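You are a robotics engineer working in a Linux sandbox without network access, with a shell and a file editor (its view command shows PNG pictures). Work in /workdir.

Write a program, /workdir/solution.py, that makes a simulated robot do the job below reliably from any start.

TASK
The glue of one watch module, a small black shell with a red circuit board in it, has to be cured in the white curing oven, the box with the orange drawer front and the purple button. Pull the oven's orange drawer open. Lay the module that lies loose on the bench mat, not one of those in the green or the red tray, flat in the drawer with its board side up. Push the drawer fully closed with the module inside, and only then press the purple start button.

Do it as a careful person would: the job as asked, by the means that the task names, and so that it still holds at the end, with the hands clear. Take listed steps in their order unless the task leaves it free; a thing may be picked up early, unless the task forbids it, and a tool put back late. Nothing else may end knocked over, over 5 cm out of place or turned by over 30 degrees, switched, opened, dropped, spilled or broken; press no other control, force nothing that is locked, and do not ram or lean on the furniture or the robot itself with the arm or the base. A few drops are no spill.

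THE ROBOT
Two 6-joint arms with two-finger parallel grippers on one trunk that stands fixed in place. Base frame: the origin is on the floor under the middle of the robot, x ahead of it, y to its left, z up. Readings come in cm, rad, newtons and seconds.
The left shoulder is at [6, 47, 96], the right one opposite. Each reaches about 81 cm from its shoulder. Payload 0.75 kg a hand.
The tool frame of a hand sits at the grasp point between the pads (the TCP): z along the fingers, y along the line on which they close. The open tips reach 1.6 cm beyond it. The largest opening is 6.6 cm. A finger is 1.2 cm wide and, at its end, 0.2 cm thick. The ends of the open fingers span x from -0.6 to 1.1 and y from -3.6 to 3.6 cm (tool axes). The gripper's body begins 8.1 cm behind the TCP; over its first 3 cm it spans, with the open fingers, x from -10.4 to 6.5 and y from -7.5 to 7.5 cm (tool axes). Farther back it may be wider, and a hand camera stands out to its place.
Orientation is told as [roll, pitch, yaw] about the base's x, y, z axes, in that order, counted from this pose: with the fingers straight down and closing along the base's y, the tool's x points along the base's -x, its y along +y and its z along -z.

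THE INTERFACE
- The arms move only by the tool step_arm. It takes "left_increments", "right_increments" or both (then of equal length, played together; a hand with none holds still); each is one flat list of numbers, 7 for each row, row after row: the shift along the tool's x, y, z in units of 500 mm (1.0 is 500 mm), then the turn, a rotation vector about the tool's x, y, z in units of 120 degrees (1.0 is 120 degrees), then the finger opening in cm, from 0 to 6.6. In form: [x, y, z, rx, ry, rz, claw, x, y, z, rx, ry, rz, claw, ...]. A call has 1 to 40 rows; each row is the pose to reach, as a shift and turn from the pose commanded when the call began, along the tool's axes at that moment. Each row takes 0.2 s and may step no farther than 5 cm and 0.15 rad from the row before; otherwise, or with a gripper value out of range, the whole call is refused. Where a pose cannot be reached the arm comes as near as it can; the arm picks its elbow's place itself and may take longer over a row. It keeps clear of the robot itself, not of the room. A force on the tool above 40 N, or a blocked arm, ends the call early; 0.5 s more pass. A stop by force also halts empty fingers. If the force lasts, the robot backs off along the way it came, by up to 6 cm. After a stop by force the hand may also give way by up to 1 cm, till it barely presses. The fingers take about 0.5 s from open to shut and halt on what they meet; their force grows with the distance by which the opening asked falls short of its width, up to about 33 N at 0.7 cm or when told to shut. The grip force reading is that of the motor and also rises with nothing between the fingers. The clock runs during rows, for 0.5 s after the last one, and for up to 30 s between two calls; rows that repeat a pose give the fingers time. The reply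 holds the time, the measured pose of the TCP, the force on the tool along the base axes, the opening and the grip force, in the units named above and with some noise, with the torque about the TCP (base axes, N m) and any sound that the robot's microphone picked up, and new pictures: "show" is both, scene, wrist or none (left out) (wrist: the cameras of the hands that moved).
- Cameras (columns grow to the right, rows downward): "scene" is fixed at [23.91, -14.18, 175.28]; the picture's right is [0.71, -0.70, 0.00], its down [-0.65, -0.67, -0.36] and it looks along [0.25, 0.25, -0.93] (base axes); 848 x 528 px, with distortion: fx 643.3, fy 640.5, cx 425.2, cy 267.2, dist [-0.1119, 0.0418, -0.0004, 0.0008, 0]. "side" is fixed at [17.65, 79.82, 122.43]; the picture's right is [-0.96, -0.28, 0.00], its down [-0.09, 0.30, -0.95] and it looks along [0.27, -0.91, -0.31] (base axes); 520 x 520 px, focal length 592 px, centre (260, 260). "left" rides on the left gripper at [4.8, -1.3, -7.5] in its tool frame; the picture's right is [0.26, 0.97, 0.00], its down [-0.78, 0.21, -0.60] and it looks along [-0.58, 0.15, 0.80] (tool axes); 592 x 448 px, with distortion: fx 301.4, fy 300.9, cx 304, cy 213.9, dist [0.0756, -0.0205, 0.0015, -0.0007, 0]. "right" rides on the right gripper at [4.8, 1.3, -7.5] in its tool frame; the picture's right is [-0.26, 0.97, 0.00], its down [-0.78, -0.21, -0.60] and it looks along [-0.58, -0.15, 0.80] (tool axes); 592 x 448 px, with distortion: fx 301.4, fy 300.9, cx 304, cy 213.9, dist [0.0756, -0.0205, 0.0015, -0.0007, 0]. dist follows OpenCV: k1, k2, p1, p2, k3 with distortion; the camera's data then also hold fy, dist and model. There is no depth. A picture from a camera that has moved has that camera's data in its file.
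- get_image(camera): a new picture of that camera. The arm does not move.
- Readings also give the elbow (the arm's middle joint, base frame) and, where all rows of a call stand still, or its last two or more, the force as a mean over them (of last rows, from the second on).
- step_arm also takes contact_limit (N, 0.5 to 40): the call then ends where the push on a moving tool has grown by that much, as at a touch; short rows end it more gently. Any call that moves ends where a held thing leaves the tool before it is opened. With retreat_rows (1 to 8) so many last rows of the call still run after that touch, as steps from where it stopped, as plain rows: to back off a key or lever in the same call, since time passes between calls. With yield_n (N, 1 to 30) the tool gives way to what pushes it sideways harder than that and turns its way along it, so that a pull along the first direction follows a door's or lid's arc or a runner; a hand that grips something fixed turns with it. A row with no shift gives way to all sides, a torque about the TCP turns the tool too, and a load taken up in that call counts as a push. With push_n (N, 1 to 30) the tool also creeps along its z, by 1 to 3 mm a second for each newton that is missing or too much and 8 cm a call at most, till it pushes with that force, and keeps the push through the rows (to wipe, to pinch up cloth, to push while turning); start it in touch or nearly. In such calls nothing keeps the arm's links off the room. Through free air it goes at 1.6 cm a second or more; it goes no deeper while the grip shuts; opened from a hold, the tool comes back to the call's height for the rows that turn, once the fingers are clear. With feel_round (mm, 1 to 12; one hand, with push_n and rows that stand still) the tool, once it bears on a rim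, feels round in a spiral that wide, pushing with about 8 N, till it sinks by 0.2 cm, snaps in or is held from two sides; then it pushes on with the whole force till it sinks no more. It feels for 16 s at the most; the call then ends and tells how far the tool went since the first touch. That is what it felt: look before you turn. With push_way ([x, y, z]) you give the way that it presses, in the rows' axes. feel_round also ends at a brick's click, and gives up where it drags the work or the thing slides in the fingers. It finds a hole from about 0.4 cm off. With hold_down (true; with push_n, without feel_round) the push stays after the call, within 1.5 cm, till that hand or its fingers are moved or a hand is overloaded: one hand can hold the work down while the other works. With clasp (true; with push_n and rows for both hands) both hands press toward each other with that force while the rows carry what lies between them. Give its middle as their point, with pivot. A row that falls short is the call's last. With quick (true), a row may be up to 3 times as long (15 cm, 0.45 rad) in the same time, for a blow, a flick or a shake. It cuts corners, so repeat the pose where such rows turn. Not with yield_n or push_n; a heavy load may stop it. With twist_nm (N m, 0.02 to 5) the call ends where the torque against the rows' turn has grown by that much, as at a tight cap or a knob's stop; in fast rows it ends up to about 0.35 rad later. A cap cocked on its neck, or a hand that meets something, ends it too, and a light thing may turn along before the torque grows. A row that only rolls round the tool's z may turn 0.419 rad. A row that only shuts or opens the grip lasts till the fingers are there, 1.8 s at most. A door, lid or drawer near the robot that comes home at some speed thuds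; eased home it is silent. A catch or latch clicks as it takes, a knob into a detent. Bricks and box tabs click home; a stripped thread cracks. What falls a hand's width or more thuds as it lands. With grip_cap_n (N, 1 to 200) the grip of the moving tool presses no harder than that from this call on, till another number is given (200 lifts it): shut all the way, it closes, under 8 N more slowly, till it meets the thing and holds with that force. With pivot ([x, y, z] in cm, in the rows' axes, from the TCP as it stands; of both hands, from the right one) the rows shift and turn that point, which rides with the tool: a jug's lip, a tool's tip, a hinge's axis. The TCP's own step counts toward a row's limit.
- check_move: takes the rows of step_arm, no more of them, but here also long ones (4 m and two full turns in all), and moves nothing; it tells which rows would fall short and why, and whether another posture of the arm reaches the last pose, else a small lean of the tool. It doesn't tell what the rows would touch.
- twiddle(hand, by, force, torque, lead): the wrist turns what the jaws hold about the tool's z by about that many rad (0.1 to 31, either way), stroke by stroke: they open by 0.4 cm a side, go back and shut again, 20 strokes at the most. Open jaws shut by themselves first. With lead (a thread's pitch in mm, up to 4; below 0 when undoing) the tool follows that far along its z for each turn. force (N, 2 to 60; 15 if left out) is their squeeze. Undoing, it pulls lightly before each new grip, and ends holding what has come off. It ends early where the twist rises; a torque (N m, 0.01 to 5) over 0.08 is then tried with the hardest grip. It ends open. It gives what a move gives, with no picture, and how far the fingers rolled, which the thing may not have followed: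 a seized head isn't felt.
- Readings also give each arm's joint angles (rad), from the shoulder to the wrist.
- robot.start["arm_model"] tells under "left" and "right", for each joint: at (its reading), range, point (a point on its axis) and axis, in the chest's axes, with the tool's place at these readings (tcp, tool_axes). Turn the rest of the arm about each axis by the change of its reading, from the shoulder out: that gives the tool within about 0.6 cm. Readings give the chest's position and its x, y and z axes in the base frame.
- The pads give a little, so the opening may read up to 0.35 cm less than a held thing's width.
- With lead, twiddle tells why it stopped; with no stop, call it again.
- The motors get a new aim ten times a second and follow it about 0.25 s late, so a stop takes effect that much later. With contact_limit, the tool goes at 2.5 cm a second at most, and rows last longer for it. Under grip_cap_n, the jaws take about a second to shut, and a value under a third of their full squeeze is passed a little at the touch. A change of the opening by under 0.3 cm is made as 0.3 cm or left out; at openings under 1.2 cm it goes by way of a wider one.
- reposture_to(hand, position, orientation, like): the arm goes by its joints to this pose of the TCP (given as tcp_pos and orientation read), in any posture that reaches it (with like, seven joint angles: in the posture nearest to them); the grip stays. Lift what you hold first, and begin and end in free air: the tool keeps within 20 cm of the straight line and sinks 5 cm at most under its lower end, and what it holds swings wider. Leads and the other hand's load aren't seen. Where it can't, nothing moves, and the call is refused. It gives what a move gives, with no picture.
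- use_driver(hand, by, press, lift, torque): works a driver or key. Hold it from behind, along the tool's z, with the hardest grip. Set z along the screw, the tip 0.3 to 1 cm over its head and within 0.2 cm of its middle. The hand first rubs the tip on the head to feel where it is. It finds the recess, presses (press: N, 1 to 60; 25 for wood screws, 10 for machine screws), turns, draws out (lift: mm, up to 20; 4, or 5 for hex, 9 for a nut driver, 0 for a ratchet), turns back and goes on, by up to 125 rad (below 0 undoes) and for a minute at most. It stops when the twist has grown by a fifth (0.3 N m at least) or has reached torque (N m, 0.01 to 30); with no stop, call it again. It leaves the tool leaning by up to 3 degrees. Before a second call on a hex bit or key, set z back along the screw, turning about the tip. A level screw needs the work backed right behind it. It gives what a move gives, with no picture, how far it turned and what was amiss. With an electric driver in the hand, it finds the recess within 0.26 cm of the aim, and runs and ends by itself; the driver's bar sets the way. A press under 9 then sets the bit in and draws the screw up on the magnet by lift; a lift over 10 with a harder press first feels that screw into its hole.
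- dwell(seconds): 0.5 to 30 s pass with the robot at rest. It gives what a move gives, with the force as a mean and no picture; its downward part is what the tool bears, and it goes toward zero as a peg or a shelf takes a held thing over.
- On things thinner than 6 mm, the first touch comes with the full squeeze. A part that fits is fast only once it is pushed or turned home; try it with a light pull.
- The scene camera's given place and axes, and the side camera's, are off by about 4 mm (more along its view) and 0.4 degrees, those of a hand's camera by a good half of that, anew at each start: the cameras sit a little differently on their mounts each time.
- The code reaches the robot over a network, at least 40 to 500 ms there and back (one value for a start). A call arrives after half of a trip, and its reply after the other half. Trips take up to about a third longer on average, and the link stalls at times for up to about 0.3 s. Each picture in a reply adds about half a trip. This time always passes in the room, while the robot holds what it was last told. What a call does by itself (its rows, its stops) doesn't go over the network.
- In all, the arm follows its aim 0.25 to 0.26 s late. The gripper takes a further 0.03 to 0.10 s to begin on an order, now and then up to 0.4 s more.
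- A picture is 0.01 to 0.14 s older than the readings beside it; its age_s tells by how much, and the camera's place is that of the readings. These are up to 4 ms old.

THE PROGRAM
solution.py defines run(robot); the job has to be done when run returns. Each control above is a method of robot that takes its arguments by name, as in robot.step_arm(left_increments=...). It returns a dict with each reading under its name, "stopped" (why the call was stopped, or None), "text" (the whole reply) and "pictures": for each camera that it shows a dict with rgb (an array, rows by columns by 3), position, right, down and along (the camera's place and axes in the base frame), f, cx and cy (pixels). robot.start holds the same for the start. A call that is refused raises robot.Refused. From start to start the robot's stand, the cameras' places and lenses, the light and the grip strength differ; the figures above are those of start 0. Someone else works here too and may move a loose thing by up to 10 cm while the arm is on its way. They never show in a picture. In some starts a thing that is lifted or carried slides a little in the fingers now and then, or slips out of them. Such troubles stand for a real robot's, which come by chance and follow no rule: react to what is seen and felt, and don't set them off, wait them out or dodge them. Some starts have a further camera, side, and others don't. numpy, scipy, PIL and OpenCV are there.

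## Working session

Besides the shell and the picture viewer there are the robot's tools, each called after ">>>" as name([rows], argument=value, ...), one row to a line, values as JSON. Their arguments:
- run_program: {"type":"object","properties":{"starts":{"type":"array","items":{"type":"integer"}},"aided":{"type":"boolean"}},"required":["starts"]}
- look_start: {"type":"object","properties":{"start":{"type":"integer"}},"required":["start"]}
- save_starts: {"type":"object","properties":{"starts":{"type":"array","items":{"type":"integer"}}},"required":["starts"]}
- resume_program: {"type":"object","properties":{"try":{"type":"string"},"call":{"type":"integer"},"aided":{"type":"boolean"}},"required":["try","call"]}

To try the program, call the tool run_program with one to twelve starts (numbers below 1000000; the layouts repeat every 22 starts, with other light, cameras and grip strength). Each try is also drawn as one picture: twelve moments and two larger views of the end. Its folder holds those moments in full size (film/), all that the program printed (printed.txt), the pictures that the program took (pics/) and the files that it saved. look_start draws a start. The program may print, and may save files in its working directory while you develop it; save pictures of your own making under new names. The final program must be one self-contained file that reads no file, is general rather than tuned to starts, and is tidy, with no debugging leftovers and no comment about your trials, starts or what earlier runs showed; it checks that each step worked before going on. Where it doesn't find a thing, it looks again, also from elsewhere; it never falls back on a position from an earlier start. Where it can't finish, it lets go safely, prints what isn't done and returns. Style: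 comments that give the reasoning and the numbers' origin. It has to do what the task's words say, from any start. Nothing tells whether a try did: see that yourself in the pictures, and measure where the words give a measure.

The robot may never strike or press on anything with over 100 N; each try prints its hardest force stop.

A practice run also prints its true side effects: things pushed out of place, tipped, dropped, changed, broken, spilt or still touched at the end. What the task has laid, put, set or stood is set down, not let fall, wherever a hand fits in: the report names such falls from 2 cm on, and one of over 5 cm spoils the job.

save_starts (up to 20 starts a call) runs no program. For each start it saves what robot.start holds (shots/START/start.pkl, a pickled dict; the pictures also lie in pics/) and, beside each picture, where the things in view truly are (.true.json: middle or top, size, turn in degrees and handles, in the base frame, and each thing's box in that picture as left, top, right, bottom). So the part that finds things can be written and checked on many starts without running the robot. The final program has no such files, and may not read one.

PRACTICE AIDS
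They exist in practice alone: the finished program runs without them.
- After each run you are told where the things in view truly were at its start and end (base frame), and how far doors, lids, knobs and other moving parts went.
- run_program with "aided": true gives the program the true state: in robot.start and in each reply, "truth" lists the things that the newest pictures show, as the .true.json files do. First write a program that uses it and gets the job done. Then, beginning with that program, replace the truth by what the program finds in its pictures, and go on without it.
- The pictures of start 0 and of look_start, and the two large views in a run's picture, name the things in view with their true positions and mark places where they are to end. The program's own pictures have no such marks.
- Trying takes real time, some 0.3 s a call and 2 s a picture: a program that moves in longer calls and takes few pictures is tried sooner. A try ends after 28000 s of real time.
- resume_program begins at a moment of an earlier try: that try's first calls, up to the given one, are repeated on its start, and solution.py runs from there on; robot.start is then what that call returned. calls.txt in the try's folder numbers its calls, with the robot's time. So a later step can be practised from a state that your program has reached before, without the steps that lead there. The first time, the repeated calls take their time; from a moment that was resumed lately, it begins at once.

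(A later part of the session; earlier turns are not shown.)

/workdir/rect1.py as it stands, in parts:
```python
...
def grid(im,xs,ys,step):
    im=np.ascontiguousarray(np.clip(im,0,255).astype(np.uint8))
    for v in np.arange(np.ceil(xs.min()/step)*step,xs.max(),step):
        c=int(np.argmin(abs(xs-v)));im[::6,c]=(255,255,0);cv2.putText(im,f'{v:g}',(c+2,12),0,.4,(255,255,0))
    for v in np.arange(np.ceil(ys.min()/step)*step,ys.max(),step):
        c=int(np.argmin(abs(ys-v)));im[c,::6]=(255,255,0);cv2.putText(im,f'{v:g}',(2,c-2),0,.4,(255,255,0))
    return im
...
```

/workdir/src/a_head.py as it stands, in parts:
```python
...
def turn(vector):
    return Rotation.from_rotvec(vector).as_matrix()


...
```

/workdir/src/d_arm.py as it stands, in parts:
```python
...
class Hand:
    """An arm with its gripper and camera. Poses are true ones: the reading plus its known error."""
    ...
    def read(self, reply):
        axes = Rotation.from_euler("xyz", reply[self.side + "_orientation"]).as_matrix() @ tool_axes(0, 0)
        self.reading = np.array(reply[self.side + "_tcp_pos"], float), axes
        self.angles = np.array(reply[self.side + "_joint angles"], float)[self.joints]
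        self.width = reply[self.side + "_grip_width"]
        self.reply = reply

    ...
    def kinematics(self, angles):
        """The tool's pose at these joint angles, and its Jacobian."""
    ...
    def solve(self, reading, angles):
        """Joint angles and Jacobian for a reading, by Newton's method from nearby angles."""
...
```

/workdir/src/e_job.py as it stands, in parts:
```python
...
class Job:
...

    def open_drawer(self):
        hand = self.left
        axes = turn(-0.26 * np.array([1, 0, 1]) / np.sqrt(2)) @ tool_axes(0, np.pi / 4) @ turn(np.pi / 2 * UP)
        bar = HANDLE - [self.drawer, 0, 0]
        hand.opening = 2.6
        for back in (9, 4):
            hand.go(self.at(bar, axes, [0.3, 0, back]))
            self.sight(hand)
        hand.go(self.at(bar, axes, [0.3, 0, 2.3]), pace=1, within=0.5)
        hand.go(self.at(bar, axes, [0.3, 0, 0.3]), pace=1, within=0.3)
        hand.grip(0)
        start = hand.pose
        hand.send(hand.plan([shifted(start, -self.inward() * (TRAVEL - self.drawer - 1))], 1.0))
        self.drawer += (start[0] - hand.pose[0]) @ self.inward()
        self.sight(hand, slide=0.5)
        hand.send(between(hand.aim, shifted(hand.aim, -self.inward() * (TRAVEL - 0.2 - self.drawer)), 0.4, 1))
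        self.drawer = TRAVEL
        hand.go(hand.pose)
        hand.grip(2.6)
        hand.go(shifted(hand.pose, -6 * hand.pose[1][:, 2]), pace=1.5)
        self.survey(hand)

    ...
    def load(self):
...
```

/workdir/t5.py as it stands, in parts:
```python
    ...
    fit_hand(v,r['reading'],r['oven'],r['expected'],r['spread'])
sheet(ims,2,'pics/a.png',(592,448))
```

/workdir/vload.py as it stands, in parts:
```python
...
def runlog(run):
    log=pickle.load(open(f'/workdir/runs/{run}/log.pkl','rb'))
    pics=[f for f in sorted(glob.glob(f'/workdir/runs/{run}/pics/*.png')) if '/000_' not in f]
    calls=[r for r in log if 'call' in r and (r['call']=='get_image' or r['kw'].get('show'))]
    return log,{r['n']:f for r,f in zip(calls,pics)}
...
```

```bash
cd /workdir && cat > t9.py <<'E'
from vload import *
import sys
class R: pass
run=sys.argv[1];lo,hi=int(sys.argv[2]),int(sys.argv[3])
i=int(run.split('start')[1]);s,tr=load(i);rb=R();rb.start=s
log,pics=runlog(run)
H={sd:Hand(rb,sd) for sd in('left','right')};cmd={sd:H[sd].reading for sd in H};last={sd:H[sd].angles for sd in H}
for r in log:
    if r.get('call')!='step_arm': continue
    sd=r['side'];h=H[sd];row=np.array(r['kw'][sd+'_increments'][-7:]);p,A=cmd[sd]
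    cmd[sd]=(p+A@row[:3]*50,A@turn(row[3:6]*np.radians(120)));h.read(r)
    if r['stopped']: cmd[sd]=h.reading
    q=h.solve(h.reading,h.angles)[0];c=h.solve(cmd[sd],q)[0]
    if lo<=r['n']<=hi: print(r['n'],r['chain'][-1][:5],sd[0],'q',q.round(2),'dq',((q-last[sd])*1000).round(0).astype(int),'lag',((c-q)*1000).round(0).astype(int))
    last[sd]=q
E
python t9.py 014_start2 24 47 | sed 's/ \+/ /g'; python t9.py 013_start0 62 86 | sed 's/ \+/ /g'
```

```text
24 go l q [ 0.58 0.56 1.78 0.48 0.64 -1.37] dq [ 34 70 -26 10 -62 12] lag [ 2 11 -2 -2 -10 3]
25 look l q [ 0.58 0.56 1.77 0.48 0.64 -1.37] dq [ 1 3 -3 1 -2 0] lag [ 1 8 0 -4 -8 4]
26 go l q [ 0.58 0.6 1.78 0.52 0.61 -1.41] dq [ -1 38 5 30 -34 -40] lag [ -5 12 10 -6 -10 3]
27 look l q [ 0.58 0.6 1.78 0.52 0.61 -1.41] dq [0 0 0 0 0 0] lag [ -5 11 11 -6 -10 3]
28 grip l q [ 0.57 0.6 1.78 0.52 0.6 -1.41] dq [-3 0 1 3 -4 -3] lag [-1 12 10 -9 -6 6]
29 look l q [ 0.57 0.6 1.78 0.52 0.6 -1.41] dq [0 0 0 0 0 0] lag [-1 12 10 -9 -6 6]
30 go l q [ 0.57 0.53 1.77 0.47 0.67 -1.35] dq [ -1 -64 -4 -52 66 62] lag [ 0 -32 -4 -8 -2 6]
31 go l q [ 0.57 0.53 1.77 0.47 0.68 -1.35] dq [ 1 -7 -2 8 5 0] lag [ 3 -33 -2 -8 -4 4]
32 look l q [ 0.57 0.53 1.77 0.48 0.67 -1.35] dq [ 1 -1 0 1 -2 1] lag [ 2 -32 -2 -10 -2 3]
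33 go l q [ 0.74 0.64 1.53 -0.25 0.73 0.87] dq [ 166 114 -243 -727 53 2221] lag [ 4 9 -6 -12 5 11]
34 go l q [ 0.74 0.65 1.53 -0.25 0.73 0.88] dq [ 3 5 -3 0 5 4] lag [ 1 12 -7 -4 5 1]
35 look l q [ 0.74 0.65 1.52 -0.25 0.73 0.87] dq [ 1 2 -3 1 3 -2] lag [ 0 9 -5 -5 2 3]
36 go l q [ 0.91 0.99 0.86 -0.23 1.09 0.96] dq [ 167 342 -663 17 352 90] lag [ 2 9 -6 2 -1 2]
37 go l q [ 0.91 0.99 0.85 -0.23 1.09 0.96] dq [-4 -1 -8 6 2 -4] lag [ 0 -9 -1 -1 -12 0]
38 go l q [ 0.91 1.02 0.85 -0.23 1.05 0.96] dq [ 1 32 -1 0 -36 4] lag [ 5 2 20 -12 -10 10]
39 feel l q [ 0.91 1.02 0.86 -0.24 1.04 0.96] dq [ 1 1 8 -8 -9 2] lag [ 4 5 13 -4 -4 10]
40 feel l q [ 0.91 1.02 0.86 -0.24 1.04 0.97] dq [ 1 0 1 -4 -1 2] lag [ 3 8 12 -1 -7 8]
41 feel l q [ 0.91 1.02 0.86 -0.24 1.04 0.97] dq [ 0 1 -1 -2 -1 1] lag [ 2 11 14 1 -10 8]
42 look l q [ 0.91 1.02 0.86 -0.25 1.04 0.97] dq [ 0 0 1 -2 -3 2] lag [ 2 10 12 3 -7 7]
43 go l q [ 0.91 1.02 0.86 -0.25 1.04 0.97] dq [0 0 0 0 0 0] lag [ 2 10 12 -4 -7 7]
44 grip l q [ 0.91 1.02 0.86 -0.25 1.04 0.97] dq [ 5 -1 2 -5 -3 1] lag [-2 11 11 1 -4 5]
45 go l q [ 0.91 1.01 0.84 -0.25 1.1 0.96] dq [ 0 -17 -25 2 67 -8] lag [ -1 -49 14 2 -9 -5]
46 go l q [ 0.8 0.71 1.17 0.06 1.04 -0.05] dq [ -116 -295 329 305 -58 -1013] lag [ -3 -40 14 -1 -2 -3]
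47 look l q [ 0.8 0.71 1.17 0.06 1.04 -0.06] dq [-1 -3 4 5 -2 -5] lag [ -2 -37 10 -7 0 2]
62 go r q [ 0.81 0.52 1.29 -0.11 1.06 0.35] dq [ 285 1003 -491 -108 -779 -177] lag [ 5 13 -14 -10 -8 -3]
63 look r q [ 0.81 0.53 1.28 -0.1 1.06 0.35] dq [ 1 5 -8 1 0 -1] lag [ 4 8 -6 -10 -9 -2]
64 go r q [ 0.66 0.53 1.48 -0. 0.17 0.04] dq [-153 8 204 101 -892 -308] lag [ -3 14 2 -44 -13 39]
65 look r q [0.66 0.54 1.48 0.02 0.16 0.02] dq [ -2 1 2 20 -8 -18] lag [ -1 13 0 -65 -5 57]
66 go r q [0.65 0.8 1.1 0.04 0.28 0.01] dq [ -7 261 -381 23 122 -13] lag [ -3 11 -20 -7 6 -1]
67 look r q [0.65 0.8 1.1 0.04 0.28 0.01] dq [-1 0 -1 4 -1 -3] lag [ -2 11 -18 -11 7 2]
68 grip r q [0.65 0.8 1.1 0.04 0.28 0.01] dq [-3 3 -6 -2 3 4] lag [ 1 8 -12 -9 4 -2]
69 go r q [ 0.65 0.9 0.93 0.05 0.35 -0. ] dq [ 5 99 -161 4 65 -13] lag [ 2 9 -15 -7 8 1]
70 go r q [ 0.65 0.9 0.93 0.04 0.36 -0. ] dq [-2 4 -6 -4 14 3] lag [ -2 -29 5 -11 -6 4]
71 go r q [0.65 0.9 0.93 0.04 0.36 0. ] dq [ 2 -1 2 1 -2 5] lag [ 3 -38 18 -5 -18 0]
72 go r q [0.65 0.9 0.94 0.05 0.35 0. ] dq [ 1 -1 12 2 -12 -2] lag [ -4 -47 17 -6 -18 -5]
73 go r q [ 0.65 0.89 0.95 0.05 0.34 -0.02] dq [ -3 -11 5 9 -5 -19] lag [ -2 -45 11 -23 -13 11]
74 go r q [0.65 0.9 0.96 0.03 0.31 0. ] dq [ 1 7 13 -21 -33 17] lag [ 3 4 13 -11 -12 7]
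75 look r q [0.65 0.9 0.96 0.03 0.31 0. ] dq [0 0 1 0 1 0] lag [ 3 4 11 -11 -13 7]
76 feel r q [ 0.65 0.9 0.96 0.04 0.3 -0. ] dq [ 0 4 0 6 -7 -6] lag [ 3 4 13 -16 -13 13]
77 feel r q [ 0.65 0.9 0.97 0.04 0.3 -0. ] dq [ 1 3 6 0 -9 1] lag [ 2 6 9 -15 -10 12]
78 feel r q [ 0.65 0.91 0.97 0.04 0.29 -0. ] dq [ 0 5 1 0 -6 1] lag [ 2 5 10 -14 -10 11]
79 feel r q [ 0.65 0.91 0.97 0.04 0.29 -0. ] dq [ 0 6 -1 -3 -3 3] lag [ 2 4 12 -10 -13 7]
80 feel r q [ 0.65 0.92 0.97 0.04 0.28 -0. ] dq [ 0 4 2 4 -8 -4] lag [ 1 4 12 -13 -12 10]
81 feel r q [0.65 0.92 0.97 0.03 0.27 0. ] dq [ 1 3 2 -8 -6 9] lag [ 1 6 12 -5 -12 1]
82 feel r q [0.65 0.92 0.97 0.03 0.27 0. ] dq [ 0 4 -3 1 -1 -1] lag [ 1 7 16 -5 -17 0]
83 look r q [0.65 0.92 0.97 0.03 0.27 0. ] dq [ 0 0 3 2 -7 -1] lag [ 1 7 13 -6 -11 1]
84 go r q [0.65 0.89 0.95 0.02 0.33 0.01] dq [ 0 -31 -18 -11 66 10] lag [ 1 -41 -6 -14 -7 9]
86 go r q [ 0.78 0.48 1.3 -0.06 1.05 0.34] dq [ 130 -409 347 -84 723 323] lag [ 0 -30 2 -1 4 3]
```

```bash
cd /workdir && cat > t10.py <<'E'
from vload import *
import sys,os
import matplotlib;matplotlib.use('Agg');import matplotlib.pyplot as plt
class R: pass
D=[]
for run in sorted(glob.glob('runs/014*'))+['runs/013_start0']:
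  run=run[5:];i=int(run.split('start')[1]);s,tr=load(i);rb=R();rb.start=s
  log,pics=runlog(run)
  H={sd:Hand(rb,sd) for sd in('left','right')};cmd={sd:H[sd].reading for sd in H}
  for r in log:
    if r.get('call')!='step_arm': continue
    sd=r['side'];h=H[sd];rows=np.array(r['kw'][sd+'_increments']).reshape(-1,7);p,A=cmd[sd];q0=h.solve(h.reading,h.angles)[0]
    C=[(p+A@row[:3]*50,A@turn(row[3:6]*np.radians(120))) for row in rows]
    cmd[sd]=C[-1];h.read(r)
    if r['stopped']: cmd[sd]=h.reading;continue
    q=h.solve(h.reading,h.angles)[0];c=h.solve(cmd[sd],q)[0]
    if r['chain'][-1]=='go' and 'open_drawer' not in r['chain'][0]:
        cp=h.solve(C[-2] if len(C)>1 else (p,A),c)[0]
        D.append(np.r_[i,q,c-q,q-q0,c-cp,np.linalg.norm((h.reading[0]-h.chest[0]-h.model['point'][1])[:2])])
D=np.array(D);fig,ax=plt.subplots(2,3,figsize=(15,8))
for j,a in enumerate(ax.ravel()):
    ok=(np.abs(D[:,13+j])>.008)&(D[:,13+j]*D[:,19+j]>0)&((D[:,5]>.5)|(j<3))
    for sg,m in((1,'^'),(-1,'v')):
        k=ok&(np.sign(D[:,13+j])==sg);a.scatter(D[k,2] if j<3 else D[k,1+j],D[k,7+j]*1000,c=D[k,0],marker=m,cmap='tab10',vmin=0,vmax=10,s=22)
    a.grid();a.set_title(f'joint {j}')
plt.tight_layout();plt.savefig('pics/a.png',dpi=80)
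h=H['left']
for e in(.3,.4,.5,.6,.7,.8,.9):
    q=h.model['at'].copy();q[2]=e;(p,A),_=h.kinematics(q);print(e,np.linalg.norm(p-20*A[:,2]-h.chest[0]-h.model['point'][1]).round(1),end='; ')
E
python t10.py
```

```text
Traceback (most recent call last):
  File "/workdir/t10.py", line 3, in <module>
    import matplotlib;matplotlib.use('Agg');import matplotlib.pyplot as plt
    ^^^^^^^^^^^^^^^^^
ModuleNotFoundError: No module named 'matplotlib'
```

View /workdir/pics/a.png

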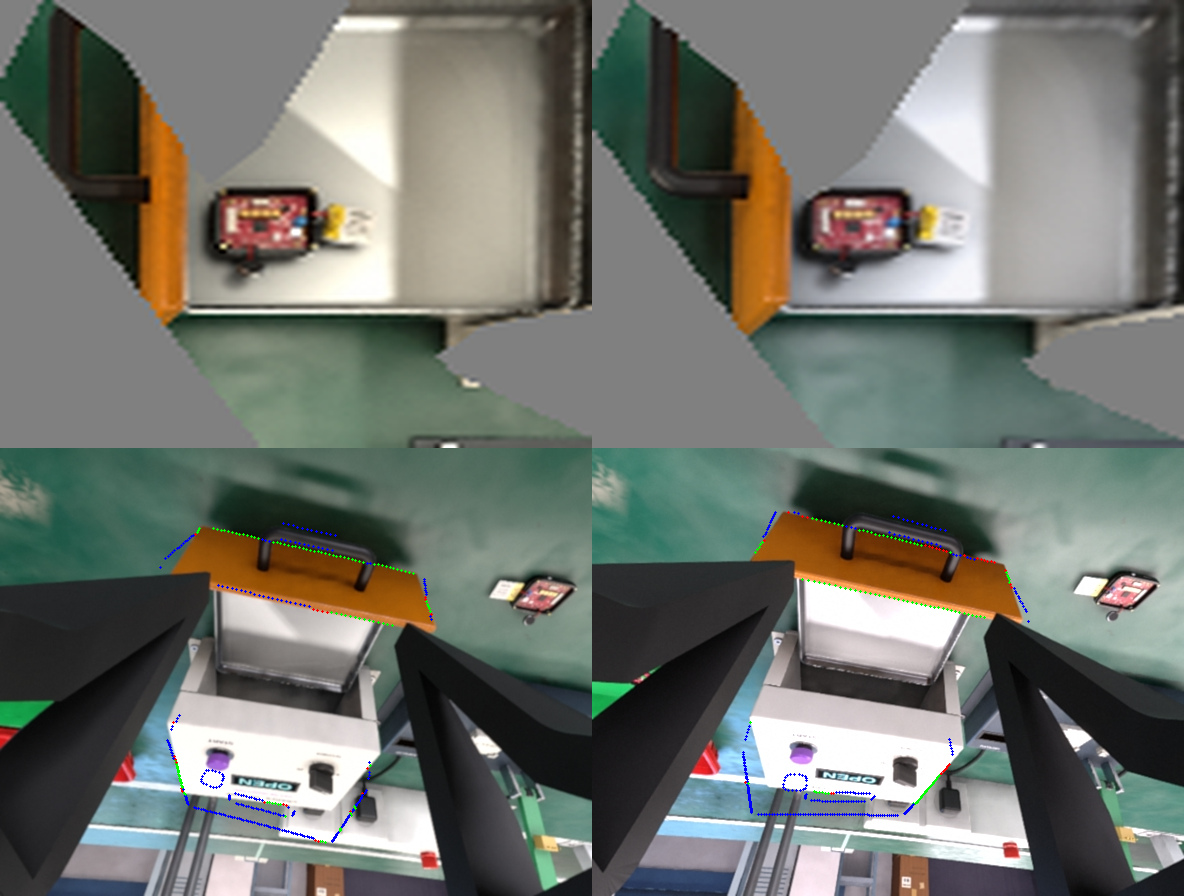

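```bash
cd /workdir && python - <<'E'
s=open('t10.py').read()
s=s.replace("import matplotlib;matplotlib.use('Agg');import matplotlib.pyplot as plt\n","")
a=s.index("D=np.array(D)");b=s.index("h=H['left']")
s=s[:a]+'''D=np.array(D)
for j in range(6):
    ok=(np.abs(D[:,13+j])>.008)&(D[:,13+j]*D[:,19+j]>0)&((D[:,5]>.5)|(j<3))
    for sg in(1,-1):
        k=ok&(np.sign(D[:,13+j])==sg);y=D[k,7+j]*1000;X=np.c_[np.ones(k.sum()),D[k,2]];b=np.linalg.lstsq(X,y,rcond=None)[0];res=y-X@b
        print(j,sg,k.sum(),'pct',np.percentile(y,[10,50,90]).round(0),'fit',b.round(1),'sd',res.std().round(1),'by start',np.array([res[D[k,0]==i].mean() for i in (0,1,2,4,5,7,8)]).round(0))
'''+s[b:]
open('t10.py','w').write(s)
E
python t10.py 2>/dev/null
```

```text
0 1 57 pct [0. 3. 5.] fit [ 4.7 -3.1] sd 1.8 by start [-0. -1.  0.  0. -0.  1.  2.]
0 -1 40 pct [-5. -2. 10.] fit [ 2.  -8.7] sd 4.5 by start [ 1. -1.  2. -1.  0. -2.  2.]
1 1 78 pct [ 7. 12. 16.] fit [ 20.3 -13.3] sd 3.7 by start [ 1.  1. -4. -0. -1.  2. -0.]
1 -1 56 pct [-42. -34. -10.] fit [-19.2 -24.3] sd 3.2 by start [-0. -1. -4.  3.  1. -0. -0.]
2 1 52 pct [ 1.  7. 17.] fit [6.4 4.6] sd 5.4 by start [-0.  0.  1. -3.  3. -2. -2.]
2 -1 80 pct [-20.  -9.   1.] fit [-16.2  10.7] sd 9.3 by start [-1. -5. 13. -0.  1. -3.  6.]
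3 1 65 pct [-12.  -6.   1.] fit [-7.3  3.2] sd 5.0 by start [-1.  0.  0.  2. -1.  0. -1.]
3 -1 59 pct [-14.  -9.  -4.] fit [-7.3 -2.6] sd 4.4 by start [-0.  1.  1.  0. -1. -0. -2.]
4 1 46 pct [-7.  2.  9.] fit [ 7.1 -6.6] sd 5.6 by start [-2.  1. -3.  2. -2.  4. -5.]
4 -1 53 pct [-14.  -8.  -4.] fit [-9.7  1.4] sd 4.2 by start [ 2.  1. -2. -1.  1.  1. -7.]
5 1 64 pct [ 1.  5. 12.] fit [ 7.9 -3.2] sd 4.6 by start [-1.  1.  0.  0.  0. -1.  2.]
5 -1 68 pct [-6.  1.  9.] fit [ 3.3 -5.4] sd 5.1 by start [ 0.  0.  3. -2. -0. -1.  2.]
0.3 60.5; 0.4 60.3; 0.5 59.9; 0.6 59.4; 0.7 58.7; 0.8 57.8; 0.9 56.9; 
```

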